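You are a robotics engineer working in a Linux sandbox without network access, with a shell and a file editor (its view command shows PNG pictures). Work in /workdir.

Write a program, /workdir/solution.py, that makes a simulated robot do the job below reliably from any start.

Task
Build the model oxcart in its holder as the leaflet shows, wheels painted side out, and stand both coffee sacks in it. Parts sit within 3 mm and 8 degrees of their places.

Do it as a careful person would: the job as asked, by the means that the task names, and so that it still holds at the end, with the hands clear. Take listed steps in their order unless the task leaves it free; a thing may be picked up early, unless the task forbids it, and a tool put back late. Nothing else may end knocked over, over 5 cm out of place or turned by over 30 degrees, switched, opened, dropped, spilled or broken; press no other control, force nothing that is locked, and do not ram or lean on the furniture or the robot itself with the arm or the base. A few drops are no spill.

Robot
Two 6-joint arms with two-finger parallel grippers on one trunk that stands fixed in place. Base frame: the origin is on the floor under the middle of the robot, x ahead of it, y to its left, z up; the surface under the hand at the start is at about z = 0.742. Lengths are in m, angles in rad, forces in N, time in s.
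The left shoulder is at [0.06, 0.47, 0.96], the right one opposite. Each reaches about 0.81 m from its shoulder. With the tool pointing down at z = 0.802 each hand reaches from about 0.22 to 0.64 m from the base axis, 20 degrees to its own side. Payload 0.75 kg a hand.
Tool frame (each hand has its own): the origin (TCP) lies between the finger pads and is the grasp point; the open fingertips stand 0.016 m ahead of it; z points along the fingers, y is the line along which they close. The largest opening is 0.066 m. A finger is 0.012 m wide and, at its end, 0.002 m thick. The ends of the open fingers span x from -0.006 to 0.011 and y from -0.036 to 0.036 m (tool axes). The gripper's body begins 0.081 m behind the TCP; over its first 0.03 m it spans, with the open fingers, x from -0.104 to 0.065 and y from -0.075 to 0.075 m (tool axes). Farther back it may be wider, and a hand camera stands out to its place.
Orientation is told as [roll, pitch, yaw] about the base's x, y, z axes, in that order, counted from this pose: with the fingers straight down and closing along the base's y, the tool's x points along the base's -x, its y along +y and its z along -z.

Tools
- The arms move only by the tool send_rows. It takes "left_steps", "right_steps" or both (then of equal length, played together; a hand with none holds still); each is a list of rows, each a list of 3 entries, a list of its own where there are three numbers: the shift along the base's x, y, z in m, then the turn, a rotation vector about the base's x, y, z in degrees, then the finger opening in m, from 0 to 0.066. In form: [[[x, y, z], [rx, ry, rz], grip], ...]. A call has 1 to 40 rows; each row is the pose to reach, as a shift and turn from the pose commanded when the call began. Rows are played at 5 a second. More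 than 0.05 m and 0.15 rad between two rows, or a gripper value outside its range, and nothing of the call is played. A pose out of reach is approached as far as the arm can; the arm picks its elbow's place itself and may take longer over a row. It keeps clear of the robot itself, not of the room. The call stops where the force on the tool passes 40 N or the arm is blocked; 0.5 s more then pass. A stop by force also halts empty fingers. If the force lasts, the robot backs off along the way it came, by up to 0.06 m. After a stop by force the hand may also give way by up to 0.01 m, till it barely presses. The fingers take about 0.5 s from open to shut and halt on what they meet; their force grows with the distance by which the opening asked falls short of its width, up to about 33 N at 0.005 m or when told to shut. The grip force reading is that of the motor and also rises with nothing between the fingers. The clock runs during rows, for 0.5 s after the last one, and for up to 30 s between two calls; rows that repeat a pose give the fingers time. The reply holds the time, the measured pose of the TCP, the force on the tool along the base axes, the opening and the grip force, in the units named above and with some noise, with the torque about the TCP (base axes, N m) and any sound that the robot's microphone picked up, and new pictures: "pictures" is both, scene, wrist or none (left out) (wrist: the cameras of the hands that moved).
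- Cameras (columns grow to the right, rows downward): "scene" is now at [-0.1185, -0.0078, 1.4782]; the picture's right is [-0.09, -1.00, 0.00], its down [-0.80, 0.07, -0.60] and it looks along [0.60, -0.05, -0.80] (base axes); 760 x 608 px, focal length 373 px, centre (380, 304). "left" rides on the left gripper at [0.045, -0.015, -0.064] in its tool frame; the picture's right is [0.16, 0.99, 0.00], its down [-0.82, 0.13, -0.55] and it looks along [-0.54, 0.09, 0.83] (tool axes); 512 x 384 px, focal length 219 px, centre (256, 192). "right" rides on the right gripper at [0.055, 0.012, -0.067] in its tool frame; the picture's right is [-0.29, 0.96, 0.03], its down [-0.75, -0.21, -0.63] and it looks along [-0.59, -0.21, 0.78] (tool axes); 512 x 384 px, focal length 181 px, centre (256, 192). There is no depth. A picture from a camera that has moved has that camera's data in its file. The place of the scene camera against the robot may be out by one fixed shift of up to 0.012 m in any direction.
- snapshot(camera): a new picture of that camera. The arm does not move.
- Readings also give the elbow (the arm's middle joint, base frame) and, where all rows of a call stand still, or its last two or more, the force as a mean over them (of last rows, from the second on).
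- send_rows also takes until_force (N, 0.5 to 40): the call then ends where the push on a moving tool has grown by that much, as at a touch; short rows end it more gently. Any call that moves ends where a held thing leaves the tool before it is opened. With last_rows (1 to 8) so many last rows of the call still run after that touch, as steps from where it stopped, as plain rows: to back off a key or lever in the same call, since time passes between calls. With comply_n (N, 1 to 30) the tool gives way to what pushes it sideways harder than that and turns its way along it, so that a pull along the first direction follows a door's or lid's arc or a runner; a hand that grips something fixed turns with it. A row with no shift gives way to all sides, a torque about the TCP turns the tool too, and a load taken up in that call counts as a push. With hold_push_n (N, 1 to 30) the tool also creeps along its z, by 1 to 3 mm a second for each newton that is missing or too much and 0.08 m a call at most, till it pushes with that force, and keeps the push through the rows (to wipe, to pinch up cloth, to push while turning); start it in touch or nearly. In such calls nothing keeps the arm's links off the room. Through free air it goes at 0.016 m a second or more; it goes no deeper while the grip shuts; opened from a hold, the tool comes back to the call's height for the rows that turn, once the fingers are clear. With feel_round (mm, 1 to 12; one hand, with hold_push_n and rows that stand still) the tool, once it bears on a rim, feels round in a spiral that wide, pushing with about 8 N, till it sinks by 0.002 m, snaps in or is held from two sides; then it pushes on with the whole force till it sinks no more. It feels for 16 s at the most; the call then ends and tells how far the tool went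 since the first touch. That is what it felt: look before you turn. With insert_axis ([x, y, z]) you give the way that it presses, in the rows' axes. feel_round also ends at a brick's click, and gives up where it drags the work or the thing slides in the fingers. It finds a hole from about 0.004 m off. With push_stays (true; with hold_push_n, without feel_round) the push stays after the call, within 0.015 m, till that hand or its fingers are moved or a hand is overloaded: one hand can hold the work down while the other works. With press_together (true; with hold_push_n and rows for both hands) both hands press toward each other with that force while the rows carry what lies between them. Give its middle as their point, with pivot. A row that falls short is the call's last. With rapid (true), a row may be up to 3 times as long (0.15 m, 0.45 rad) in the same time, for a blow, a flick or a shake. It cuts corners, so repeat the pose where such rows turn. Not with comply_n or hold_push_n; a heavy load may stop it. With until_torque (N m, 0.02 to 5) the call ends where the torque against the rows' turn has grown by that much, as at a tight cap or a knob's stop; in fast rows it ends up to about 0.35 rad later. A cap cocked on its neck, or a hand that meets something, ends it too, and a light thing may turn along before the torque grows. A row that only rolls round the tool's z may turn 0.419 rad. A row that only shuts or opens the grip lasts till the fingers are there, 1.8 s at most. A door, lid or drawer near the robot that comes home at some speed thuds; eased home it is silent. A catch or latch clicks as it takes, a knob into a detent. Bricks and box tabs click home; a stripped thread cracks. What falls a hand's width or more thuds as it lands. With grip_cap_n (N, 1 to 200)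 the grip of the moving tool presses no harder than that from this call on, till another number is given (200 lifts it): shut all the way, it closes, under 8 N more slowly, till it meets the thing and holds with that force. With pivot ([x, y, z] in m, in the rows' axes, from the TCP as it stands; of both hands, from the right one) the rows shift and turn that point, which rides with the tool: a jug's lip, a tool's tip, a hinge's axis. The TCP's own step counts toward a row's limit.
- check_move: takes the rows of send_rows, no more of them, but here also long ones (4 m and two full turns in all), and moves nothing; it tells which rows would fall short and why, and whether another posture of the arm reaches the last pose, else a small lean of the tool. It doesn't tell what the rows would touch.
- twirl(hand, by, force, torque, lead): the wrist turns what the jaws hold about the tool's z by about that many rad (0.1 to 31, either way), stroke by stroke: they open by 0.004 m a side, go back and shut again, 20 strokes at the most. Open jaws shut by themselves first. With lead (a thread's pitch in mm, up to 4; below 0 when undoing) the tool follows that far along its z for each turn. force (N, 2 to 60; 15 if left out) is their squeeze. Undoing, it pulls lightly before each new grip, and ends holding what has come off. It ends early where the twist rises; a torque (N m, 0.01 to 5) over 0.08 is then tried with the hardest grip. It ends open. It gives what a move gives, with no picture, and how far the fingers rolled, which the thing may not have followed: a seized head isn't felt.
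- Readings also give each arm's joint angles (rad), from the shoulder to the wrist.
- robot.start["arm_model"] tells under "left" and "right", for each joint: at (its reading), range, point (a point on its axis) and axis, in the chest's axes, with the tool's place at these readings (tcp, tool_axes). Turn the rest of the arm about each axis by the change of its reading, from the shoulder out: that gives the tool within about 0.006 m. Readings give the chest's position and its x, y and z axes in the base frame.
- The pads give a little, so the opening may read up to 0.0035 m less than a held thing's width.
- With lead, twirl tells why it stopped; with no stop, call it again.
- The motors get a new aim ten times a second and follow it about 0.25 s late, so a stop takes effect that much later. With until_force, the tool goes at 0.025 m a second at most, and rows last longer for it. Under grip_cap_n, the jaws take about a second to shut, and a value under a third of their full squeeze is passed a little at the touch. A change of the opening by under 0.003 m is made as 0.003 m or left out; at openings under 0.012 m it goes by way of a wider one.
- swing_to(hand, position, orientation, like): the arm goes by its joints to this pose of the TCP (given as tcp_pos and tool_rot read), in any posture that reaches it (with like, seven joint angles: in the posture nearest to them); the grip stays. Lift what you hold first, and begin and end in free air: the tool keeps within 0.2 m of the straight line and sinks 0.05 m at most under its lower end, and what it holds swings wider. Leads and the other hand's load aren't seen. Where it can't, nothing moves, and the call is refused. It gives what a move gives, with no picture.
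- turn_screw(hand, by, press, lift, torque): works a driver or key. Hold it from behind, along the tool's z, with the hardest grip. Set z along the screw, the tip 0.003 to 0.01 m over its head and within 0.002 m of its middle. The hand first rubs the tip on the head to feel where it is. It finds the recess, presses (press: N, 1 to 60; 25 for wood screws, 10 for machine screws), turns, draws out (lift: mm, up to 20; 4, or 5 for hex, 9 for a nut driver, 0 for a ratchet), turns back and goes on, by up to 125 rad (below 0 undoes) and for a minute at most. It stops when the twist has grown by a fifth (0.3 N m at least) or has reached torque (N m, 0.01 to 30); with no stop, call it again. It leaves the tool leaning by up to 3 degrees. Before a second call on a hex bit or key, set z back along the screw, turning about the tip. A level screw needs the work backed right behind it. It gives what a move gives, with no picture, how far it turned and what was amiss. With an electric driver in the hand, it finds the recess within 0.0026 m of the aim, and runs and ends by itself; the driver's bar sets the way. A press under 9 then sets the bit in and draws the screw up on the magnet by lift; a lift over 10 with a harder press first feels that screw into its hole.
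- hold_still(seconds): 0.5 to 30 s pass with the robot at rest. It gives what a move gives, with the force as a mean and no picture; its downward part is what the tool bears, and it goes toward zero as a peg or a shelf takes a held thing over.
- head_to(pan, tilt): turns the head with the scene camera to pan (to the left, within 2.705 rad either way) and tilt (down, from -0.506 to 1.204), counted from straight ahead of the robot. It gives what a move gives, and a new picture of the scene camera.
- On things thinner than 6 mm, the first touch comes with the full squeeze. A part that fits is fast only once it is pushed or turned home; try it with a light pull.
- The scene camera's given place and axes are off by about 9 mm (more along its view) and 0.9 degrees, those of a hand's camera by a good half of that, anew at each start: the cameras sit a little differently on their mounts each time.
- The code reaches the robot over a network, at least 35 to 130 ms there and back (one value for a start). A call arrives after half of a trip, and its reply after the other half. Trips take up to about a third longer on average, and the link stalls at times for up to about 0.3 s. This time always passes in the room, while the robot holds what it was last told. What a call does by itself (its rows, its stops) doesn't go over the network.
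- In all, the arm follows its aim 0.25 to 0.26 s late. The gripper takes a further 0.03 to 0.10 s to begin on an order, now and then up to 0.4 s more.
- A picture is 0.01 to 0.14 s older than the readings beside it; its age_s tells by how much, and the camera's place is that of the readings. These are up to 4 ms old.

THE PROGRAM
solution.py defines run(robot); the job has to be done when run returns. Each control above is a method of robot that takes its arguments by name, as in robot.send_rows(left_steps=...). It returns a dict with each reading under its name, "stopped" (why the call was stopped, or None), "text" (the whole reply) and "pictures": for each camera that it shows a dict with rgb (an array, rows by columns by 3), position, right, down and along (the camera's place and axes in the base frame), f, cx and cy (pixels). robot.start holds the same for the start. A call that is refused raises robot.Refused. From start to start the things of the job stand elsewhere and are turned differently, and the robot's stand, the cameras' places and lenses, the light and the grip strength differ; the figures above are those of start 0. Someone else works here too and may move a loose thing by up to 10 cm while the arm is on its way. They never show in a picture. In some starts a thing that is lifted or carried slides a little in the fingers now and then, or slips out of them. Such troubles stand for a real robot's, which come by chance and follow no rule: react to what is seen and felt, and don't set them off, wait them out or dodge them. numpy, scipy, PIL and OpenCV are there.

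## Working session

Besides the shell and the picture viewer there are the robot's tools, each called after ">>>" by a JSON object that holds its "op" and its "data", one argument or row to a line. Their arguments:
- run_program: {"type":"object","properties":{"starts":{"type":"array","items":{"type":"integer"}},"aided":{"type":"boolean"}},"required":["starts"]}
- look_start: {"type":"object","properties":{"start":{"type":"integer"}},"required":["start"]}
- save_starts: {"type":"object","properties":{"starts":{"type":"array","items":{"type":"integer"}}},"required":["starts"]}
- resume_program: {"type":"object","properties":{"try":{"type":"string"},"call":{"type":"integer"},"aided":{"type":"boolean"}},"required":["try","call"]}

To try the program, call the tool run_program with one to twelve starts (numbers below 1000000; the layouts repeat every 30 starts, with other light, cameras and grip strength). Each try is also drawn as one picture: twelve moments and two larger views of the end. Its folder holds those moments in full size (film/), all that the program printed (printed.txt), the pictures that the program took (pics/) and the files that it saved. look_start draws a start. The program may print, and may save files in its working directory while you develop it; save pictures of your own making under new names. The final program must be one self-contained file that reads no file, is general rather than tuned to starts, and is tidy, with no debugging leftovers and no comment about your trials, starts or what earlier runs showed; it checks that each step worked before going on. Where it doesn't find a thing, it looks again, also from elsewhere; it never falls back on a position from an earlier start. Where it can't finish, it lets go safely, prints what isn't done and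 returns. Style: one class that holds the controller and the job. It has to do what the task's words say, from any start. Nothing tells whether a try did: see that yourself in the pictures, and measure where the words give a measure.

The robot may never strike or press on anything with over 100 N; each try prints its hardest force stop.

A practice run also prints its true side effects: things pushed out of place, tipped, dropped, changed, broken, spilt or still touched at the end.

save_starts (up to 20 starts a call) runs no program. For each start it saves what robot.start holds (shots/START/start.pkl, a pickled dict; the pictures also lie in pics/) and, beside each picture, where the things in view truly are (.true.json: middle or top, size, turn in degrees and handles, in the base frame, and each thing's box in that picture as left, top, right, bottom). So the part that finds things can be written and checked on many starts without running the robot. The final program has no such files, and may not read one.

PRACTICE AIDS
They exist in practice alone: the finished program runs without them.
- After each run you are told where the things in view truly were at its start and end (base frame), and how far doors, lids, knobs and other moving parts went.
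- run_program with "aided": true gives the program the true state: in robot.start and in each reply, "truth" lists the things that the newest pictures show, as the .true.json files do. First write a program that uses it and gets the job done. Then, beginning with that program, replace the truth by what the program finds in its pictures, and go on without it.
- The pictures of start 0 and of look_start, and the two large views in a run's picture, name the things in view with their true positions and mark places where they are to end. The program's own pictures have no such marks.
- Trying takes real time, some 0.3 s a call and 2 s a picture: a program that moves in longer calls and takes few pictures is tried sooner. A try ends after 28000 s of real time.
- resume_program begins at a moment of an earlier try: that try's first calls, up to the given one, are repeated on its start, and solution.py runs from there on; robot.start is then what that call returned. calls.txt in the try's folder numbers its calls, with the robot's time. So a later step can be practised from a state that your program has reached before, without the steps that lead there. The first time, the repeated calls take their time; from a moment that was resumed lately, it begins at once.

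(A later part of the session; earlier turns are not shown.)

```bash
cd /workdir; cat src/20_solids.py src/25_models.py src/40_kin.py; cat dev/load.py
```

```text
# ---------------------------------------------------------------- shapes (in mm)

def ring(radius, z=0.0, count=24, x=0.0, y=0.0):
    a = (np.arange(count) + 0.5) * 2 * np.pi / count
    return np.c_[x + radius * np.cos(a), y + radius * np.sin(a), np.full(count, z)]


def box(xs, ys, zs):
    spans = [(-s, s) if np.isscalar(s) else s for s in (xs, ys, zs)]
    return np.array(list(itertools.product(*spans)), float)


def lathe(profile, count=24):
    return np.vstack([ring(radius, z, count) for radius, z in profile])


def slab(outline, half):
    return np.array([(x, y, z) for x, z in outline for y in (-half, half)], float)


def hull(points):
    """The bounding planes of a convex solid, and its edges with their two face normals."""
    mesh = ConvexHull(points)
    planes, edges = mesh.equations, []
    for face, neighbours in enumerate(mesh.neighbors):
        for corner, other in enumerate(neighbours):
            if other > face and planes[face, :3] @ planes[other, :3] < 0.99999:
                a, b = points[np.delete(mesh.simplices[face], corner)]
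                edges.append((a, b, planes[face, :3], planes[other, :3]))
    return np.unique(planes.round(5), axis=0), edges


def make_shape(solids, marks=(), spacing=1.0):
    """A model made of painted convex solids and of outlines drawn on their faces.

    A mark is (outline, face normal, paint inside, paint around), counter-clockwise about the normal.
    """
    hulls = [hull(points) for points, _ in solids]
    rows = []

    def sample(a, b, first, second, outward, kind, paint, owner, around="plain"):
        length = norm(b - a)
        count = max(1, round(length / spacing))
        shared = np.r_[(b - a) / length, first, second, outward, length / count, kind, PAINTS.index(paint), owner,
                       PAINTS.index(around)]
        rows.append(np.c_[a + np.outer((np.arange(count) + 0.5) / count, b - a), np.tile(shared, (count, 1))])

    for owner, ((_, paint), (_, edges)) in enumerate(zip(solids, hulls)):
        for a, b, first, second in edges:
            kind = CREASE if first @ second < 0.6 and paint != "black" else SMOOTH
            sample(a, b, first, second, unit(first + second), kind, paint, owner)
    for outline, normal, paint, around in marks:
        for a, b in zip(outline, np.roll(outline, -1, axis=0)):
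            sample(a, b, normal, normal, unit(np.cross(b - a, normal)), MARK, paint, -1, around)
    rows = np.vstack(rows)
    planes = np.vstack([h[0] for h in hulls])
    firsts = np.cumsum([0] + [len(h[0]) for h in hulls[:-1]])
    outside = np.maximum.reduceat(rows[:, :3] @ planes[:, :3].T + planes[:, 3], firsts, axis=1)
    owner = rows[:, 18].astype(int)
    outside[np.arange(len(rows)), owner] = 1
    rows = rows[(outside.min(axis=1) > 0.05) | (owner < 0)]
    corners = np.vstack([points for points, _ in solids])
    middle = (corners.min(axis=0) + corners.max(axis=0)) / 2
    probes = np.vstack([corners, rows[:, :3]])
    probes = probes[np.unique((probes / (2 + spacing)).round(), axis=0, return_index=True)[1]]
    return Record(solids=solids, planes=planes, firsts=firsts, middle=middle, corners=corners,
                  half=corners.max(axis=0) - middle, probes=probes, core=solids[0][0].mean(axis=0),
                  radius=norm(corners - middle).max(), at=rows[:, :3], along=rows[:, 3:6],
                  first=rows[:, 6:9], second=rows[:, 9:12], outward=rows[:, 12:15], length=rows[:, 15],
                  kind=rows[:, 16].astype(int), paint=rows[:, 17].astype(int), around=rows[:, 19].astype(int),
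                  rank=np.arange(len(rows)) * 0.6180339887 % 1)


def distance_to(shape, points):
    """A lower bound of the points' distance from the shape, negative inside."""
    reach = points @ shape.planes[:, :3].T + shape.planes[:, 3]
    return np.maximum.reduceat(reach, shape.firsts, axis=1).min(axis=1)


def clearance(movers, obstacles, far=20.0):
    """The least gap in mm between two lists of (shape, matrix from its mm to the base frame)."""
    middles = np.array([apply(matrix, shape.middle) for shape, matrix in movers])
    radii = np.array([1.1 * shape.radius for shape, _ in movers])
    for other, other_matrix in obstacles:
        back = np.linalg.inv(other_matrix)
        apart = norm(np.maximum(np.abs(apply(back, middles) - other.middle) - other.half, 0)) - radii
        for index in np.flatnonzero(apart < far):
            shape, relative = movers[index][0], back @ movers[index][1]
            for solid, points in ((other, apply(relative, shape.probes)),
                                  (shape, apply(np.linalg.inv(relative), other.probes))):
                points = points[(np.abs(points - solid.middle) < solid.half + max(far, 0)).all(axis=1)]
                if len(points):
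                    far = min(far, distance_to(solid, points).min())
    return far


def cast(shape, starts, ends, swell=0.0):
    """How far along each line it first meets the shape, from 0 to 1; 1 where it doesn't."""
    starts, rays = np.broadcast_arrays(np.float32(starts), np.float32(ends - starts))
    nearest = np.clip(dot(shape.middle - starts, rays) / dot(rays, rays), 0, 1)
    near = norm(starts + rays * nearest[:, None] - shape.middle) < shape.radius + swell
    result = np.ones(len(rays))
    if near.any():
        planes = np.float32(shape.planes.T)
        slope = rays[near] @ planes[:3] + 1e-9
        crossing = (swell - starts[near] @ planes[:3] - planes[3]) / slope
        enter = np.maximum.reduceat(np.where(slope < 0, crossing, 0), shape.firsts, axis=1)
        leave = np.minimum.reduceat(np.where(slope > 0, crossing, 1), shape.firsts, axis=1)
        result[near] = np.where(enter < leave, enter, 1).min(axis=1)
    return result


def free_way(solids, starts, ends):
    """The same for lines in the base frame and a list of solids."""
    backs = [(shape, np.linalg.inv(matrix)) for shape, matrix in solids]
    return np.min([cast(shape, apply(back, starts), apply(back, ends)) for shape, back in backs], axis=0)


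SMOOTH, CREASE, MARK = range(3)
COLOURS = {"plain": (120, 120, 120), "black": (35, 35, 33), "hole": (60, 30, 15), "orange": (205, 100, 25),
           "blue": (40, 65, 130), "yellow": (210, 165, 35), "red": (165, 45, 30), "brass": (140, 105, 25),
           "pale": (185, 135, 65), "brown": (105, 62, 45), "burlap": (135, 108, 58), "white": (210, 205, 190)}
PAINTS, PALETTE = list(COLOURS), np.array(list(COLOURS.values()), np.float32)


def hole(outline, normal=UP):
    return outline, normal, "hole", "plain"


def cart_shape():
    axle = lathe([(4.3, -AXLE_TIP), (5.6, 3 - AXLE_TIP), (5.6, AXLE_TIP - 3), (4.3, AXLE_TIP)])
    solids = [(box(72, 50, (-13.7, 0)), "orange"), (box((-200.2, -50), 7, (-25.7, POLE_TOP)), "orange"),
              (box(10.9, SHOULDER_Y, (-34.5, -13.7)), "orange"), (axle @ rx(QUARTER) + [0, 0, AXLE_Z], "pale"),
              (box((-174.6, 64.4), 39.4, (-BED_HEIGHT, -77.8)), "brown"),
              (box((11.6, 49.8), 29.7, (-77.8, -13.7)), "brown"), (box((-49.8, -11.6), 29.7, (-77.8, -13.7)), "brown"),
              (box((-165, -145.6), 11.6, (-77.8, -25.7)), "brown")]
    marks = [hole(ring(6.36, 0, 4, x, y)) for x, y in SOCKETS] + [hole(ring(2.4, POLE_TOP, 12, POLE_HOLE))]
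    for y in (-AXLE_HOLE, AXLE_HOLE):
        rim = ring(2.1, AXLE_Z, 12, 0, y)
        marks.append(hole(rim + np.outer(np.sqrt(5.6 ** 2 - rim[:, 0] ** 2), UP)))
    marks += [(ring(3.8, -77.5, 12, x, y), UP, "white", "brown") for x in (-69.9, -160.4) for y in (-27.9, 27.9)]
    return make_shape(solids, marks)


def wheel_shape():
    star = np.array([rz(k * np.pi / 16) @ [20 if k % 2 else 28, 0, 7.7] for k in range(32)])
    kite = np.array([(52, 0, 7.7), (37.5, 5.9, 7.7), (28, 0, 7.7), (37.5, -5.9, 7.7)])
    return make_shape([(lathe([(12.9, 7.7), (12.9, 23.1)]), "blue"), (lathe([(55.7, 0), (55.7, 7.7)], 48), "black")],
                      [hole(ring(6.5, 23.1)), hole(ring(6.5)[::-1], -UP), (star, UP, "white", "blue")]
                      + [(kite @ rz(k * np.pi / 8), UP, "yellow", "brown") for k in range(16)])


def post_shape():
    lips = [np.vstack([box((4.5, 8), (a, b), (0, 51.2)), box((4.5, 7), (a + 1, b - 1), (0, 52.7))])
            for a, b in ((-7.8, -2.9), (2.9, 7.8))]
    return make_shape([(box((-7.8, 4.5), (-7.8, 4.5), (0, 55.6)), "blue")]
                      + [(lip[:, order], "blue") for lip in lips for order in ([0, 1, 2], [1, 0, 2])]
                      + [(np.vstack([box(4.2, 4.2, (-10.3, 0)), box(3.2, 3.2, (-11.8, 0))]), "pale"),
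                         (lathe([(2.2, 55.6), (5, 61.8), (1.5, 65.4)], 16), "yellow")])


def board_shape(half, rosettes):
    arch = [(half * u, 56.3 - 11.3 * u * u) for u in np.linspace(-1, 1, 9)]
    return make_shape([(slab([(-half, 0), (half, 0)] + arch, 2.4), "orange")],
                      [(ring(8.2, 2.4, 16, x, 22.8) @ face.T, face[:, 2], "blue", "orange")
                       for x in rosettes for face in (rx(QUARTER), rz(np.pi) @ rx(QUARTER))])


def yoke_shape():
    wing = ([(9.4, 0), (17.7, 0), (22.9, 7), (22.9, 19.6), (13.2, 15.6), (8.3, 6.9), (8.3, 3)],
            [(22.9, 7), (35.2, 10), (35.2, 21.6), (22.9, 19.6)], [(35.2, 10), (47.1, 7), (50.4, 17.9), (35.2, 21.6)],
            [(47.1, 7), (52.4, 0), (61.8, 0), (66.2, 12), (62, 21.6), (50.4, 17.9)])
    return make_shape([(box(13.2, 7.9, (6.9, 15.6)), "red")]
                      + [(slab(outline, 7.7) * [k, 1, 1], "red") for outline in wing for k in (-1, 1)],
                      [hole(ring(2.4, 15.6, 12))])


def stocked(stand, parts):
    """A stand together with the parts that it holds at first, for finding it."""
    return make_shape(stand.solids + [(points + place, paint) for solids, place in parts for points, paint in solids])


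QUARTER = np.pi / 2
BED_HEIGHT, AXLE_Z, AXLE_TIP, AXLE_HOLE, SHOULDER_Y, POLE_TOP, POLE_HOLE = 84.1, -25.5, 104.1, 94.6, 53.6, -14.0, -182.3
SOCKETS = [(-60.1, -38.05), (60.1, -38.05), (60.1, 38.05), (-60.1, 38.05)]
BLOCK_SEATS = [(x, 0, 25.6) for x in (-75, -25, 25, 75)]
RACK_SEATS = [(0, y, 8.3) for y in (-60, -20, 20, 60)]
WEDGE = np.array([(8.4, 0, 17), (-1.3, 0, 16.6), (8.4, 1.7, 17), (-1.3, 1.7, 16.6),
                  (19, 4.7, -35.6), (19, 24.6, -35.6), (-24.5, 6.2, -47.8), (-24.5, 26, -47.8)])
SHAPES = {
    "cart": cart_shape(), "wheel": wheel_shape(), "post": post_shape(), "yoke": yoke_shape(),
    "side board": board_shape(55.2, (-25.2, 25.2)), "end board": board_shape(33.2, (0,)),
    "collar": make_shape([(lathe([(10.9, 0), (10.9, 8.2)]), "yellow")], [hole(ring(6.5, 8.2)), hole(ring(6.5)[::-1], -UP)]),
    "pin": make_shape([(lathe([(5.7, 0), (5.7, 10.9), (3.4, 14)]), "red"),
                       (lathe([(0.9, -19.8), (1.65, -16.5), (1.65, 0)], 16), "brass")]),
    "sack": make_shape([(lathe([(17, 0), (21.7, 7.5), (21.6, 41), (15.6, 51.3), (7.3, 61)]), "burlap"),
                        (lathe([(7.3, 61), (10.8, 68.3)]), "burlap")]),
    "block": make_shape([(box(100, (-85, 25), (0, 25.6)), "plain")], [hole(ring(2.5, 25.6, 12, x, -60)) for x in (-50, 0, 50)]),
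    "rack": make_shape([(box(45, 85, (0, 18.9)), "plain")]),
    "leaflet": make_shape([(slab([(0, 3), (0, 0), (150, 260), (149, 261)], 210), "white")], spacing=3),
    "base plate": make_shape([(box((-100, 176), 620, (790, 838)), "black")], spacing=15),
    "finger tip": make_shape([(WEDGE, "black")]),
    "finger": make_shape([(WEDGE, "black"), (slab([(18, -34), (27, -42), (27, -52), (20, -75), (-18, -75), (-26, -48)], 12)
                                             + [0, 17, 0], "black")], spacing=2),
    "palm": make_shape([(box(18, 76, (-99, -76)), "black"), (box((0, 66), 20, (-86, -81)), "black"),
                        (box(30, 30, (-225, -97)), "black"),
                        (slab([(-105, -95), (-116, -128), (-70, -150), (0, -150), (0, -128)], 21), "black")], spacing=5),
    "forearm": make_shape([(lathe([(42, -35), (36, 320)], 8), "black")], spacing=10),
    "upper arm": make_shape([(slab([(-50, -220), (50, -220), (95, 335), (-30, 335)], 60), "black")], spacing=20),
}
ROUGH = {
    "wheel": make_shape(SHAPES["wheel"].solids),
    "block": stocked(SHAPES["block"], [([(box(7.9, 7.9, (0, 55)), "blue"), SHAPES["post"].solids[-1]], seat)
                                       for seat in BLOCK_SEATS]),
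    "rack": stocked(SHAPES["rack"], [(SHAPES[kind].solids, seat)
                                     for kind, seat in zip(("side board", "end board") * 2, RACK_SEATS)]),
}


# ---------------------------------------------------------------- the arms

SIDES = ("left", "right")
OTHER = {"left": "right", "right": "left"}
SHOULDERS = {"left": np.array([0.06, 0.47, 0.96]), "right": np.array([0.06, -0.47, 0.96])}
READING_SIGNS = {"left": np.array([-1, 1, 1, -1, 1, -1]), "right": np.ones(6)}
UPPER_ARM, FOREARM, HAND = np.array([0.05955, 0, 0.3]), 0.3, 0.19974
LOWEST, HIGHEST = np.array([-2.0, -1.3, 0.3, -2.7, 0.2, -3.0]), np.array([2.0, 1.2, 2.9, 2.7, 2.15, 3.0])
WIDE, FINGER_TIPS, FINGER_ENDS = 0.066, np.array([0.0035, 0, 0.012]), np.array([0.0035, 0, 0.0168])


def links(side, joints):
    """The frames of the upper arm, the forearm and the tool."""
    upper = pose(rz(joints[0]) @ ry(joints[1]), SHOULDERS[side])
    fore = upper @ pose(ry(joints[2]), UPPER_ARM)
    wrist = rz(joints[3]) @ ry(joints[4]) @ rz(joints[5])
    return upper, fore, fore @ pose(wrist, FOREARM * UP + HAND * wrist[:, 2])


def joints_for(side, tools):
    """Joint angles for any array of tool poses; not a number where a pose is out of reach."""
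    wrist = tools[..., :3, 3] - HAND * tools[..., :3, 2] - SHOULDERS[side]
    upper, crook = norm(UPPER_ARM), np.arctan2(UPPER_ARM[0], UPPER_ARM[2])
    bend = np.arccos(np.clip(((wrist * wrist).sum(axis=-1) - upper ** 2 - FOREARM ** 2) / (2 * upper * FOREARM), -1, 1))
    waist = np.arctan2(wrist[..., 1], wrist[..., 0])
    lift = (np.arctan2(norm(wrist[..., :2]), wrist[..., 2])
            - np.arctan2(FOREARM * np.sin(bend), upper + FOREARM * np.cos(bend)))
    cw, sw, cp, sp = (f(a)[..., None] for a in (waist, lift + bend) for f in (np.cos, np.sin))
    outward, y = cw * tools[..., 0, :3] + sw * tools[..., 1, :3], cw * tools[..., 1, :3] - sw * tools[..., 0, :3]
    x, z = cp * outward - sp * tools[..., 2, :3], sp * outward + cp * tools[..., 2, :3]
    joints = np.stack([waist, lift - crook, bend + crook, np.arctan2(y[..., 2], x[..., 2]),
                       np.arccos(np.clip(z[..., 2], -1, 1)), np.arctan2(z[..., 1], -z[..., 0])], axis=-1)
    return np.where(((joints > LOWEST) & (joints < HIGHEST)).all(axis=-1, keepdims=True), joints, np.nan)


def strain(joints):
    """A cost that grows toward the ends of the joints' ranges, infinite out of reach."""
    room = np.minimum(joints - LOWEST, HIGHEST - joints) / [0.3, 0.15, 0.7, 0.6, 0.35, 0.3]
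    return np.nan_to_num((6 * np.maximum(1 - room, 0) ** 3).sum(axis=-1), nan=np.inf)


def lead(joints):
    """By how much the aims must lead the joints against weight and friction: turning back, turning on."""
    reach = UPPER_ARM @ [np.cos(joints[1]), 0, np.sin(joints[1])] + FOREARM * np.sin(joints[1] + joints[2])
    sag = np.array([0, 2 + 38 * reach, 8.5, 0, 2, 0])
    friction = np.array([2.5, 5 + sag[1] / 3, 6, 1.5, 1.5, 1.5])
    return np.array([-sag - friction, -sag + friction]) * 1e-3


def scaled(frame, scale=1.0):
    return frame * [scale * MM, scale * MM, scale * MM, 1]


def fingers_at(tool, gap):
    return [(SHAPES["finger"], scaled(tool @ shift([0, k * gap / 2, 0])) * [1, k, 1, 1]) for k in (1, -1)]


def arm_solids(side, joints, gap):
    upper, fore, tool = links(side, joints)
    return fingers_at(tool, gap) + [(SHAPES["palm"], scaled(tool)), (SHAPES["forearm"], scaled(fore)),
                                    (SHAPES["upper arm"], scaled(upper))]

# offline: a builder restored from a survey
exec(open('/workdir/dev/lib.py').read())
exec(compile(''.join(open(f).read() for f in sorted(glob.glob('/workdir/src/[5-8]*.py'))),'/workdir/tmp/cls.py','exec'))
open('/workdir/tmp/cls.py','w').write(''.join(open(f).read() for f in sorted(glob.glob('/workdir/src/[5-8]*.py'))))
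cv2.setNumThreads(1);np.set_printoptions(precision=2,legacy='1.25')
NAMES={'painted wheel':'wheel','axle collar':'collar','grooved post':'post','linchpin':'pin','ox yoke':'yoke','little coffee sack':'sack','post block':'block'}
def surveys():
    out={}
    for f in sorted(glob.glob('/workdir/runs/*/survey.pkl')): out[int(f.split('start')[1].split('/')[0])]=f
    return dict(sorted(out.items()))
def load(f,cls=None):
    if isinstance(f,int): f=surveys()[f]
    d=pickle.load(open(f,'rb'));b=(cls or OxcartBuilder)(Record(start=d['start']))
    b.cart=b.add_body('cart',np.eye(4));b.adopt(d['tuning']);b.leaflet=b.add_body('leaflet',d['leaflet']);T={}
    for i,v in enumerate(d['views']):
        v.stray={s:np.zeros(6) for s in MOUNT}
        b.register(v)
        for t in getattr(v,'truth',None) or d['start'].get('truth') or []: T[t['name'],tuple(t['centre'])]=t
    b.truth=list(T.values());return b,d['views']
def truth_of(b,kind,frame):
    c=apply(frame,SHAPES[kind].middle*b.mm);ts=[t for t in b.truth if NAMES.get(t['name'],t['name'])==kind]
    if not ts: return np.full(3,999.),0
    t=min(ts,key=lambda t:norm(c-t['centre']));return (c-t['centre'])*1000,wrap(bearing(frame[:,0])-t['yaw']*DEG)/DEG
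def draw(b,v,bodies=None,k=2,crop=None):
    im=cv2.resize(v.rgb[...,::-1],None,fx=k,fy=k,interpolation=cv2.INTER_CUBIC)
    for body in bodies or [x for x in b.bodies if x.known]:
        e=visible_edges(v,body.shape,inverse(v.eye)@b.solid(body)[1],b.sight(v,body).screens)
        for p in e.pixel: cv2.circle(im,tuple(np.rint((p+.5)*k-.5).astype(int)),0,(0,255,0),-1)
    return im
def stocked_load(n,cls=None):
    b,views=load(n,cls)
    for k,p in pickle.load(open(f'/workdir/tmp/stock{n}.pkl','rb'))[2:]: setattr(b,k,b.add_body(k,p))
    b.outline_table()
    if os.path.exists(f'/workdir/tmp/leaf{n}.pkl'): b.leaflet.pose,b.leaflet.size=pickle.load(open(f'/workdir/tmp/leaf{n}.pkl','rb'))
    return b,views
def closeup(b,v,bodies,size=400,half=None,plain=False):
    c=apply(inverse(v.eye),np.mean([apply(b.solid(x)[1],x.shape.middle) for x in bodies],axis=0));p=project(v,c)
    h=(half or bodies[0].shape.radius*1.3)*MM*v.f/c[2];k=size/(2*h);M=np.array([[k,0,-k*(p[0]-h)],[0,k,-k*(p[1]-h)]])
    im=cv2.warpAffine(v.rgb[...,::-1],M,(size,size),flags=cv2.INTER_CUBIC)
    for body in [] if plain else bodies:
        e=visible_edges(v,body.shape,inverse(v.eye)@b.solid(body)[1],b.sight(v,body).screens)
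        for q in e.pixel: cv2.circle(im,tuple(np.rint(M@np.r_[q,1]).astype(int)),1,(0,255,0),-1)
    return im
class Un(pickle.Unpickler):
    def persistent_load(s,k): return SHAPES[k]
def records(f):
    with open(f,'rb') as h:
        while True:
            try: yield Un(h).load()
            except EOFError: return
def revive(st,cls=None):
    b=object.__new__(cls or OxcartBuilder);vars(b).update(st)
    for x in b.bodies:
        for k in ('home','entered'):
            g=getattr(x,k)
            if g: setattr(x,k,[t for t in LEAFLET if t.kind==g.kind and np.allclose(t.place,g.place,atol=3)][0])
    return b
def rundir(r): return r if r.startswith('/') or r.startswith('tmp') else '/workdir/runs/'+r.replace('_','_start')
def ckpt(r,call,cls=None):
    return revive([st for n,st in records(rundir(r)+'/ckpt.pkl') if n<=call][-1],cls)
def fatten(b,r,views):
    for v in views:
        v.rgb=np.ascontiguousarray(cv2.imread(rundir(r)+'/v/%d.png'%v.call));v.cache={};b.register(v)
    return views
def looked(r,call,cls=None):
    for n,st,body,views,doubt,guides in records(rundir(r)+'/looks.pkl'):
        if n>=call: break
    b=revive(st,cls);return b,body,fatten(b,r,views),doubt,guides
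```

```bash
cd /workdir; cat src/30_vision.py; for n in 3 4 9; do echo == $n; grep -v "  look\|offset" runs/019_start$n/log.txt | tail -14 | cut -c1-200; done
```

```text
# ---------------------------------------------------------------- matching models to pictures

def chroma(colours):
    colours = np.asarray(colours, np.float32) + 6
    return colours / (3 * grey(colours))


def likeness(colours, paint):
    """How well colours (..., 3) agree with a paint, allowing for shade and sheen."""
    hue = chroma(paint) - 1 / 3
    depth = norm(hue)
    seen = chroma(colours) - 1 / 3
    along = dot(seen, hue) / (depth + 1e-6)
    across = np.maximum(dot(seen, seen) - along ** 2, 0)
    return np.exp(-0.5 * (across / 0.06 ** 2 + (along - depth) ** 2 / (0.04 + 0.25 * depth) ** 2))


def project(view, points):
    """Pixels of points that are given in the camera's axes."""
    return points[..., :2] / np.maximum(points[..., 2:], 1e-4) * view.f + view.centre


def in_frame(view, pixels, border=4):
    height, width = view.rgb.shape[:2]
    return ((np.abs(pixels[..., 0] - width / 2) < width / 2 - border)
            & (np.abs(pixels[..., 1] - height / 2) < height / 2 - border))


def look_up(image, pixels):
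    pixels = np.ascontiguousarray(pixels, np.float32)
    return cv2.remap(image, pixels, None, cv2.INTER_LINEAR, borderMode=cv2.BORDER_REPLICATE)


def visible_edges(view, shape, placed, screens, pitch=2.0, most=450, framed=True):
    """Samples of the shape's edges that show in the view; placed maps mm to camera axes.

    A screen is (shape, matrix from the camera's axes to its mm, margin in mm).
    """
    eye = np.linalg.inv(placed)[:3, 3]
    sight = unit(eye - shape.at)
    first, second = dot(sight, shape.first), dot(sight, shape.second)
    outline = first * second < 0
    index = np.flatnonzero(outline | ((shape.kind != SMOOTH) & (np.minimum(first, second) > 0.12)))
    at, along = apply(placed, shape.at[index]), shape.along[index] @ placed[:3, :3].T
    pixel = project(view, at)
    span = norm(project(view, at + along) - pixel) * shape.length[index]
    span *= (at[:, 2] > 0.04) & (in_frame(view, pixel) | (not framed))
    index = index[shape.rank[index] * max(pitch, span.sum() / most) < span]
    lifted = shape.at[index] + 0.3 * unit(shape.first[index] + shape.second[index])
    keep = cast(shape, eye, lifted) == 1
    for other, back, swell in screens:
        keep[keep] = cast(other, back[:3, 3], apply(back @ placed, lifted[keep]), swell) == 1
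    index = index[keep]
    at = apply(placed, shape.at[index])
    plane = np.cross(at, shape.along[index] @ placed[:3, :3].T)
    plane *= (np.sign((plane * (shape.outward[index] @ placed[:3, :3].T)).sum(axis=1))
              / norm(plane[:, :2]))[:, None]
    lever = (plane * view.f / at[:, 2:])[:, :, None] * np.c_[shape.at[index], np.ones(len(index))][:, None, :]
    return Record(index=index, pixel=project(view, at), normal=plane[:, :2], lever=lever.reshape(-1, 12),
                  paint=shape.paint[index], around=shape.around[index],
                  crease=(shape.kind[index] == CREASE) & ~outline[index])


def find_steps(view, edges, reach):
    """Rates each place across each edge sample as the true edge, and keeps the best few."""
    offsets = np.arange(-reach - 2, reach + 2.1, 0.5)
    pixels = edges.pixel[:, None] + edges.normal[:, None] * offsets[:, None]
    sideways = edges.normal[:, None, ::-1] * [0.8, -0.8]
    colour = sum(look_up(view.rgb, pixels + k * sideways).astype(np.float32) for k in (-1, 0, 1)) / 3
    inner, outer = colour[:, 1:-7], colour[:, 7:-1]
    change = colour[:, 6:-2] - colour[:, 2:-6]
    change = change - 0.4 * grey(change)
    contrast = norm(change)
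    floor = 3 + 0.04 * grey(inner + outer)[..., 0]
    paint = PALETTE[edges.paint][:, None]
    inside, outside = likeness(inner, paint), likeness(outer, paint)
    fits = np.where(edges.crease[:, None], 0.1 + 0.6 * np.sqrt(inside * outside),
                    0.1 + 0.5 * inside + 0.5 * np.clip(2 * (inside - outside), -0.1, 0.8))
    darker = np.clip(0.3 + 3 * np.log((outer.max(axis=2) + 8) / (inner.max(axis=2) + 8)), 0.03, 1)
    fits = np.where(np.isin(edges.paint, (PAINTS.index("hole"), PAINTS.index("black")))[:, None]
                    & ~edges.crease[:, None], darker, fits)
    fits = np.where(edges.paint[:, None] == PAINTS.index("burlap"), np.maximum(fits, darker * inside), fits)
    fits[edges.paint == PAINTS.index("plain")] = 0.6
    expected = unit(PALETTE[edges.around] - PALETTE[edges.paint])[:, None]
    agreement = np.clip(dot(outer - inner, expected) / (norm(outer - inner) + 1), 0.3, 1) ** 3
    fits = np.where(edges.around[:, None] > 0, agreement, fits)
    rating = fits * contrast ** 2 / (contrast ** 2 + floor ** 2)
    before, here, after = contrast[:, :-2], contrast[:, 1:-1], contrast[:, 2:]
    rating = rating[:, 1:-1] * ((here >= before) & (here > after))
    place = offsets[5:-5] + 0.25 * np.clip((after - before) / (2 * here - before - after + 1e-6), -1, 1)
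    best = np.argsort(-rating, axis=1)[:, :8]
    edges.place, edges.rating = np.take_along_axis(place, best, 1), np.take_along_axis(rating, best, 1)


def support(place, rating, moved, blur):
    """How well the found steps back each edge sample when it is moved by so many pixels."""
    return rating * np.exp(-0.5 * ((place - moved[:, None]) / blur) ** 2)


def settle_fit(slopes, place, rating, weight, origin, step, blurs):
    """Iterates soft matches and least squares under a unit prior about -origin."""
    for blur in blurs:
        moved = slopes @ step
        share = support(place, rating, moved, blur)
        share /= share.sum(axis=1, keepdims=True) + 0.15
        trust = weight / max(blur * 0.6, 0.4) ** 2
        information = slopes.T @ (slopes * (trust * share.sum(axis=1))[:, None]) + np.eye(len(step))
        step = np.linalg.solve(information, slopes.T @ (trust * (share * place).sum(axis=1)) - origin)
    merit = weight @ np.log(1 + support(place, rating, slopes @ step, 0.8).max(axis=1) / 0.15)
    return merit - 0.25 * ((origin + step) ** 2).sum(), step, information


def likely_steps(slopes, place, rating, weight, rng, count=3000):
    """The best few of many draws from the prior, taken along the ways that move the picture most."""
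    _, strength, ways = np.linalg.svd(slopes * np.sqrt(weight / weight.sum())[:, None], full_matrices=False)
    ways = ways[:max(1, min(4, (strength > 1.2).sum()))]
    blur = np.clip(strength[0] / 4, 1.5, 3)
    reach = int(np.abs(place).max()) + 6
    grid = np.arange(-reach, reach + 1, dtype=np.float32)
    misses = np.minimum(((np.float32(place.T)[..., None] - grid) / np.float32(blur)) ** 2, 30)
    table = (np.float32(rating.T)[..., None] * np.exp(-0.5 * misses)).max(axis=0)
    draws = rng.normal(size=(count, len(ways))) * 1.2
    moved = np.clip(np.rint(draws @ (ways @ slopes.T)).astype(int) + reach, 0, 2 * reach)
    merit = table[np.arange(len(table)), moved] @ weight - 0.1 * (draws ** 2).sum(axis=1)
    steps = []
    for _ in range(6):
        best = merit.argmax()
        steps.append(draws[best] @ ways)
        merit[norm((draws - draws[best]) * strength[:len(ways)]) < 1.5 * blur] = -np.inf
    return steps


def fit_models(sights, place_all, mean, covariance, rounds=3):
    """Finds the unknowns that lay the models on the pictures.

    place_all(values) gives each sight's model-to-camera matrix. Returns the values and their
    covariance, and notes on each sight how much of it shows and how well it agrees.
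    """
    spread, axes = np.linalg.eigh(covariance)
    root = axes * np.sqrt(np.maximum(spread, 1e-16))
    placed = place_all(mean)
    change = np.stack([(place_all(mean + 1e-5 * e) - placed)[:, :3].reshape(-1, 12) / 1e-5
                       for e in np.eye(len(mean))], axis=2) @ root
    state, information = np.zeros(len(mean)), np.eye(len(mean))
    rng = np.random.default_rng(0)
    for stage in range(rounds):
        shown = []
        for sight, matrix, slope in zip(sights, place_all(mean + root @ state), change):
            edges = visible_edges(sight.view, sight.shape, matrix, sight.screens)
            sight.edges, sight.count, sight.score = edges, len(edges.index), 0.0
            if sight.count >= 6:
                edges.slopes = edges.lever @ slope
                doubt = np.percentile(norm(edges.slopes), 80)
                find_steps(sight.view, edges, int(np.clip(3 * doubt + 2, 4, (45, 8, 4)[min(stage, 2)])))
                edges.weight = np.full(sight.count, 1 / (2 + sight.count / 60))
                shown.append(sight)
        if not shown:
            return mean, covariance
        data = [np.concatenate([getattr(s.edges, name) for s in shown]) for name in ("slopes", "place", "rating", "weight")]
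        starts = [np.zeros(len(mean))]
        if stage == 0 and np.percentile(norm(data[0]), 90) > 1.5:
            starts += likely_steps(*data, rng)
        blurs = ((3, 2.2, 1.6, 1.2, 0.9, 0.8), (1.6, 1.2, 0.9, 0.7), (0.8, 0.65, 0.6))[min(stage, 2)]
        _, step, information = max((settle_fit(*data, state, start, blurs) for start in starts), key=lambda r: r[0])
        state = state + step
        for sight in shown:
            edges = sight.edges
            edges.backing = support(edges.place, edges.rating, edges.slopes @ step, 0.9).max(axis=1)
            sight.score = np.minimum(edges.backing / 0.4, 1).mean()
    return mean + root @ state, root @ np.linalg.solve(information, root.T)


def shrunk(view, step):
    """The view's colours and edge directions, with one cell to so many pixels."""
    if step not in view.cache:
        colours = cv2.GaussianBlur(view.rgb.astype(np.float32), (0, 0), 0.55 * step)[::step, ::step]
        across, down = (cv2.Sobel(colours - 0.4 * grey(colours), -1, *order) / 4
                        for order in ((1, 0), (0, 1)))
        xx, yy, xy = dot(across, across), dot(down, down), dot(across, down)
        floor = (4 + 0.08 * grey(colours)[..., 0]) ** 2 + 0.25 * cv2.dilate(xx + yy, np.ones((3, 3)))
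        gain = 1.25 / (xx + yy + floor)
        view.cache[step] = colours, np.dstack([(xx - yy) * gain, 2 * xy * gain, np.ones_like(gain)])
    return view.cache[step]


def paint_map(view, step, paint):
    if (step, paint) not in view.cache:
        view.cache[step, paint] = likeness(shrunk(view, step)[0], PALETTE[paint]).astype(np.float32)
    return view.cache[step, paint]


def slide_over(view, shape, placed, offsets, step):
    """How well the shape's edges match at each offset (camera axes): summed rating and share in sight."""
    edges = visible_edges(view, shape, placed, (), pitch=step, most=70, framed=False)
    colours, directions = shrunk(view, step)
    total, shown = np.zeros(len(offsets)), np.zeros(len(offsets))
    for paint in np.unique(edges.paint):
        nx, ny = np.float32(edges.normal[edges.paint == paint].T[..., None])
        points = apply(placed, shape.at[edges.index[edges.paint == paint]])
        x, y, z = np.float32(points.T)[:, :, None] + np.float32(offsets.T)[:, None]
        u, v = (x * view.f / z + view.centre[0]) / step, (y * view.f / z + view.centre[1]) / step
        seen = cv2.remap(directions, u, v, cv2.INTER_LINEAR)
        rating = np.maximum(seen[..., 0] * (2 * nx * nx - 1) + seen[..., 1] * (2 * nx * ny), -0.2)
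        if PAINTS[paint] in ("plain", "hole", "black"):
            rating *= 0.7
        else:
            inside, outside = (cv2.remap(paint_map(view, step, paint), u + k * nx, v + k * ny, cv2.INTER_LINEAR)
                               for k in (-1.2, 1.8))
            contrast = inside - outside
            if PAINTS[paint] == "burlap":
                dim, lit = (grey(cv2.remap(colours, u + k * nx, v + k * ny, cv2.INTER_LINEAR))[..., 0] for k in (-1.2, 1.8))
                contrast = 4 * np.log((lit + 8) / (dim + 8))
            rating *= 0.25 + 0.5 * inside + np.clip(contrast, -0.25, 0.5)
        total += rating.sum(axis=0) / len(edges.index)
        shown += seen[..., 2].sum(axis=0) / len(edges.index)
    return total, shown


def groove_signs(sight):
    """How striped each of a post's four faces looks, and how well it shows."""
    across, along = np.meshgrid(np.linspace(-5, 5, 11), np.linspace(6, 46, 12))
    signs = np.zeros((2, 4))
    for face in range(4):
        axes = rz(face * QUARTER)
        points = np.c_[np.full(across.size, 8.4), across.ravel(), along.ravel()] @ axes.T
        seen = apply(sight.placed, points)
        pixels = project(sight.view, seen)
        shown = in_frame(sight.view, pixels) & (dot(unit(seen), unit(sight.placed[:3, :3] @ axes[:, 0])) < -0.2)
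        for other, back, swell in sight.screens:
            shown &= cast(other, back[:3, 3], apply(back, seen), swell + 1) == 1
        pixels = pixels.reshape(*across.shape, 2)[shown.reshape(across.shape).all(axis=1)]
        if len(pixels) >= 4:
            profile = np.log(grey(np.float32(look_up(sight.view.rgb, pixels))).mean(axis=0).ravel() + 4)
            sideways = unit(pixels[-1, 5] - pixels[0, 5])[::-1] * [1, -1]
            weight = np.clip(abs((pixels[0, -1] - pixels[0, 0]) @ sideways) - 2.5, 0, 6) * len(pixels) / 72
            signs[:, face] = weight * min(max(profile[:3].mean(), profile[-3:].mean()) - profile[3:8].min(), 0.4), weight
    return signs
== 3
  File "solution.py", line 1859, in build
    self.bring(body, next(target for target in LEAFLET if target.kind == body.kind), aside=True)
    ~~~~~~~~~~^^^^^^^^^^^^^^^^^^^^^^^^^^^^^^^^^^^^^^^^^^^^^^^^^^^^^^^^^^^^^^^^^^^^^^^^^^^^^^^^^^
  File "solution.py", line 1942, in bring
    t=getattr(s,'troubles',0);ok=super().bring(body,target,aside);t=getattr(s,'troubles',0)-t
                                 ~~~~~~~~~~~~~^^^^^^^^^^^^^^^^^^^
  File "solution.py", line 1829, in bring
    self.recover(trouble)
    ~~~~~~~~~~~~^^^^^^^^^
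  File "solution.py", line 1939, in recover
    if s.troubles>LIMIT: raise SystemError('too many troubles')
                         ^^^^^^^^^^^^^^^^^^^^^^^^^^^^^^^^^^^^^^
SystemError: too many troubles

== 4
  File "solution.py", line 1859, in build
    self.bring(body, next(target for target in LEAFLET if target.kind == body.kind), aside=True)
    ~~~~~~~~~~^^^^^^^^^^^^^^^^^^^^^^^^^^^^^^^^^^^^^^^^^^^^^^^^^^^^^^^^^^^^^^^^^^^^^^^^^^^^^^^^^^
  File "solution.py", line 1942, in bring
    t=getattr(s,'troubles',0);ok=super().bring(body,target,aside);t=getattr(s,'troubles',0)-t
                                 ~~~~~~~~~~~~~^^^^^^^^^^^^^^^^^^^
  File "solution.py", line 1829, in bring
    self.recover(trouble)
    ~~~~~~~~~~~~^^^^^^^^^
  File "solution.py", line 1939, in recover
    if s.troubles>LIMIT: raise SystemError('too many troubles')
                         ^^^^^^^^^^^^^^^^^^^^^^^^^^^^^^^^^^^^^^
SystemError: too many troubles

== 9
  File "solution.py", line 1861, in build
    if not self.part_at(target) and not self.bring(self.choose_part(target), target):
                                        ~~~~~~~~~~^^^^^^^^^^^^^^^^^^^^^^^^^^^^^^^^^^
  File "solution.py", line 1942, in bring
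    t=getattr(s,'troubles',0);ok=super().bring(body,target,aside);t=getattr(s,'troubles',0)-t
                                 ~~~~~~~~~~~~~^^^^^^^^^^^^^^^^^^^
  File "solution.py", line 1829, in bring
    self.recover(trouble)
    ~~~~~~~~~~~~^^^^^^^^^
  File "solution.py", line 1939, in recover
    if s.troubles>LIMIT: raise SystemError('too many troubles')
                         ^^^^^^^^^^^^^^^^^^^^^^^^^^^^^^^^^^^^^^
SystemError: too many troubles
```

```bash
cd /workdir; cat > dev/lg.sh <<'E'
#!/bin/sh
# lg.sh RUN START [N] [all]
f=/workdir/runs/$1_start$2/log.txt
if [ -z "$4" ]; then grep "^\[" $f | grep -v "  look\|offset\|Traceback\|\] stock\|  gap" | uniq | tail -${3:-10} | cut -c1-170; else grep "^\[" $f | grep -v "Traceback\|\] stock" | tail -${3:-10} | cut -c1-190; fi
E
chmod +x dev/lg.sh; for n in 3 4 9; do echo == $n; dev/lg.sh 019 $n 12 a| head -8; done; for n in 5 14 ; do echo == $n; tail -3 runs/019_start$n/log.txt | cut -c1-400; done; echo == 16; dev/lg.sh 019 16 24 a
```

```text
== 3
[79 190s]   look coll 0.78/0.45 lC102:0.8 lC157:0.6 d [0.1, -0.0, -0.1, 0.2, -0.1, -0.0] w [-0.2, -0.5, -0.3]
[79 190s] TROUBLE no way to bring the collar
[80 192s]   gap 21.8 of 22.84
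[80 192s] TROUBLE no way to bring the collar
[81 193s]   gap 21.8 of 22.84
[81 193s] TROUBLE no way to bring the collar
[82 194s]   gap 21.8 of 22.84
[82 194s] TROUBLE no way to bring the collar
== 4
[97 232s]   look pin 0.90/0.57 lP57:0.9 lC57:0.6 d [0.0, -0.0, -0.1, -0.1, 0.0, -0.1] w [0.2, -0.3, -0.2]
[97 232s] TROUBLE no way to bring the pin
[98 234s]   gap 10.4 of 11.13
[98 234s] TROUBLE no way to bring the pin
[99 236s]   gap 10.4 of 11.13
[99 236s] TROUBLE no way to bring the pin
[100 238s]   gap 10.4 of 11.13
[100 238s] TROUBLE no way to bring the pin
== 9
[252 543s]   look pin 0.72/0.41 lP75:0.7 lC0:0.0 d [0.2, -0.0, -0.3, 0.2, 0.4, -0.2] w [0.1, -0.1, 0.3]
[252 543s] TROUBLE no way to bring the pin
[253 545s]   gap 10.9 of 11.73
[253 545s] TROUBLE no way to bring the pin
[254 547s]   gap 10.9 of 11.73
[254 547s] TROUBLE no way to bring the pin
[255 549s]   gap 10.9 of 11.73
[255 549s] TROUBLE no way to bring the pin
== 5
== 14
== 16
[78 197s]   look coll 0.96/0.63 rC80:1.0 rC174:0.4 d [-3.3, -7.1, -0.2, 0.1, 0.0, -0.3] w [-3.3, -7.1, -0.2]
[80 199s]   look coll 0.97/0.64 rC88:1.0 rC172:0.4 rC114:1.0 rC183:0.4 d [-0.5, 0.1, -0.6, -0.4, 0.1, 1.1] w [-0.5, 0.1, -0.6]
[82 203s] !! send_rows stopped in row 6 (right hand): the force on the tool passed its limit at 40 N (the readings are from after the stop); the commanded pose is now the measured one ['stop
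[83 204s] TROUBLE stopped in row 6 (right hand): the force on the tool passed its limit at 40 N (the readings are from after the stop); the commanded pose is now the measured one
[83 204s] PLAN 2 collar aside pR1>lR0>pL33>fL-62 [345.9, -68.5, 723.8]
[86 213s]   look coll 0.44/0.24 rC61:0.4 rC320:0.4 d [0.0, 0.0, 0.0, 0.0, 0.0, 0.0] w [0.0, 0.0, 0.0]
[86 213s] TROUBLE the collar isn't where it was
[102 254s] SEEK collar True [346.9, -59.4, 727.4] z [-0.0, 0.0, 1.0] [(0.85, 366), (0.39, 54), (0.17, 61), (0.28, 209), (0.37, 14)]
[102 254s] PLAN 2 collar aside pR0>lR0>pL33>fL-62 [346.9, -59.4, 727.4]
[105 265s]   look coll 0.95/0.72 rC95:1.0 rC369:0.7 d [-0.2, -2.0, -2.1, -0.1, -0.1, 1.1] w [-0.2, -2.0, -2.1]
[107 267s]   look coll 0.79/0.54 rC95:0.6 rC371:0.7 rC113:1.0 rC257:0.6 d [0.9, 2.0, -0.6, 0.7, -0.3, -0.0] w [0.9, 2.0, -0.6]
[109 272s] !! send_rows stopped in row 6 (right hand): the force on the tool passed its limit at 42 N (the readings are from after the stop); the commanded pose is now the measured one ['sto
[110 272s] TROUBLE stopped in row 6 (right hand): the force on the tool passed its limit at 42 N (the readings are from after the stop); the commanded pose is now the measured one
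[110 272s] PLAN 2 collar aside pR1>lR0>pL33>fL-62 [347.6, -59.4, 724.8]
[113 282s]   look coll 0.98/0.65 rC94:1.0 rC161:0.4 d [-1.8, -10.0, -0.7, -0.4, -0.2, -7.4] w [-1.8, -10.0, -0.7]
[115 284s]   look coll 0.96/0.64 rC82:1.0 rC162:0.4 rC105:0.9 rC180:0.4 d [-0.4, -1.0, -1.6, 0.0, -0.0, 0.6] w [-0.4, -1.0, -1.6]
[117 288s] !! send_rows stopped in row 6 (right hand): the force on the tool passed its limit at 48 N (the readings are from after the stop); the commanded pose is now the measured one ['sto
[118 288s] TROUBLE stopped in row 6 (right hand): the force on the tool passed its limit at 48 N (the readings are from after the stop); the commanded pose is now the measured one
[118 288s] DRAG collar dL-18 [345.4, -70.4, 722.5] [-12.2, 68.9, 0.0]
[124 317s]   look coll 0.95/0.67 lC80:1.0 lC383:0.8 lC90:0.9 lC262:0.9 d [1.8, 9.5, 3.8, -0.7, 0.2, 0.9] w [1.8, 9.5, 3.8]
[125 319s]   gap 0.0 of 0.0
[127 321s]   look coll 0.95/0.69 lC81:1.0 lC387:0.8 lC90:0.9 lC265:0.9 lC116:0.9 lC160:0.9 d [0.1, 0.2, 0.4, -0.6, -0.3, 1.0] w [0.1, 0.2, 0.4]
[148 376s] SEEK collar False [335.0, 8.3, 726.6] z [-0.0, 0.0, 1.0] [(0.3, 80), (0.32, 23), (0.33, 413), (0.29, 60), (0.27, 68)]
[148 376s] TROUBLE the collar is losttail: cannot open 'runs/019_start5/log.txt' for reading: No such file or directory
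tail: cannot open 'runs/019_start14/log.txt' for reading: No such file or directory
```

```bash
cd /workdir; ls runs/019_start5 runs/019_start14; tail -3 runs/019_start5/calls.txt | cut -c1-200; cat runs/019_start5/printed.txt | tail -5; grep "^8[01] \|^79\|^10[78] " runs/019_start16/moves.txt | cut -c1-220; sed -n 80,83p runs/019_start16/calls.txt | cut -c1-700;  dev/lg.sh 019 16 44 a | head -14
```

```text
runs/019_start14:
calls.txt
film
film.png
moves.txt
pics
printed.txt
solution.py
v

runs/019_start5:
calls.txt
film
film.png
moves.txt
pics
printed.txt
solution.py
v
66 144.3 s send_rows
67 144.4 s snapshot
68 150.8 s send_rows
79 r - 0.008 True go [-4.6, -9.3, -23.6] err [0.0, 1.0, 0.8] q [2.0, -2.7, 2.1, -2.7, -5.5, 2.9] lag [-4.1, -3.8, -4.6, 5.0, 2.7, -5.4] 011100
81 r - 0.008 True go [0.3, -1.6, -19.7] err [0.3, 1.5, 17.3] q [-1.2, -38.1, 5.6, 8.1, 22.0, -29.4] lag [-1.6, 32.5, -20.4, -3.1, -22.9, 25.8] 010100
108 r - 0.008 True go [0.1, 0.6, -20.9] err [1.6, 0.4, 17.5] q [-1.9, -33.5, -2.9, -0.9, 34.1, -14.4] lag [-1.4, 25.3, 2.5, 2.9, -39.5, 13.6] 011100
80 199.2 s snapshot
81 201.1 s send_rows
82 202.8 s send_rows
83 203.6 s swing_to
[67 145s] PLAN 2 collar aside pR0>lR0>pL33>fL-62 [347.6, -60.4, 726.9]
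[70 182s]   look coll 0.98/0.73 rC93:1.0 rC171:0.3 d [2.2, 0.6, -2.1, 0.2, -0.3, 0.5] w [2.2, 0.6, -2.1]
[72 185s]   look coll 0.98/0.73 rC91:1.0 rC174:0.5 rC113:1.0 rC157:0.3 d [-0.2, -1.7, -0.2, -0.0, -0.7, -1.2] w [-0.2, -1.7, -0.2]
[74 188s] !! send_rows stopped in row 5 (right hand): the force on the tool passed its limit at 50 N (the readings are from after the stop); the commanded pose is now the measured one ['stop
[75 189s] TROUBLE stopped in row 5 (right hand): the force on the tool passed its limit at 50 N (the readings are from after the stop); the commanded pose is now the measured one
[75 189s] PLAN 2 collar aside pR1>lR0>pL33>fL-62 [349.6, -61.5, 724.6]
[78 197s]   look coll 0.96/0.63 rC80:1.0 rC174:0.4 d [-3.3, -7.1, -0.2, 0.1, 0.0, -0.3] w [-3.3, -7.1, -0.2]
[80 199s]   look coll 0.97/0.64 rC88:1.0 rC172:0.4 rC114:1.0 rC183:0.4 d [-0.5, 0.1, -0.6, -0.4, 0.1, 1.1] w [-0.5, 0.1, -0.6]
[82 203s] !! send_rows stopped in row 6 (right hand): the force on the tool passed its limit at 40 N (the readings are from after the stop); the commanded pose is now the measured one ['stop
[83 204s] TROUBLE stopped in row 6 (right hand): the force on the tool passed its limit at 40 N (the readings are from after the stop); the commanded pose is now the measured one
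[83 204s] PLAN 2 collar aside pR1>lR0>pL33>fL-62 [345.9, -68.5, 723.8]
[86 213s]   look coll 0.44/0.24 rC61:0.4 rC320:0.4 d [0.0, 0.0, 0.0, 0.0, 0.0, 0.0] w [0.0, 0.0, 0.0]
[86 213s] TROUBLE the collar isn't where it was
[102 254s] SEEK collar True [346.9, -59.4, 727.4] z [-0.0, 0.0, 1.0] [(0.85, 366), (0.39, 54), (0.17, 61), (0.28, 209), (0.37, 14)]
```

```bash
cd /workdir; free -m; cat /sys/fs/cgroup/memory.max /sys/fs/cgroup/memory.events /sys/fs/cgroup/memory.peak 2>/dev/null; dmesg 2>/dev/null | tail -5; nproc; df -h /workdir | tail -1; du -sh runs; cat runs/019_start7/printed.txt; ls runs/019_start16/film | head -20
```

```text
               total        used        free      shared  buff/cache   available
Mem:            3983         327        3454          13         424        3656
Swap:              0           0           0
2
/dev/vda        252G  3.0G   79G   4% /
1.2G	runs
co~ co~ pi~ (drag)wh wh* co co pi time
calls 422 clock 970 real 1339 wait 757 cpu 271
00_0s.png
01_15s.png
02_43s.png
03_68s.png
04_91s.png
05_111s.png
06_133s.png
07_187s.png
08_219s.png
09_274s.png
10_342s.png
11_376s.png
```

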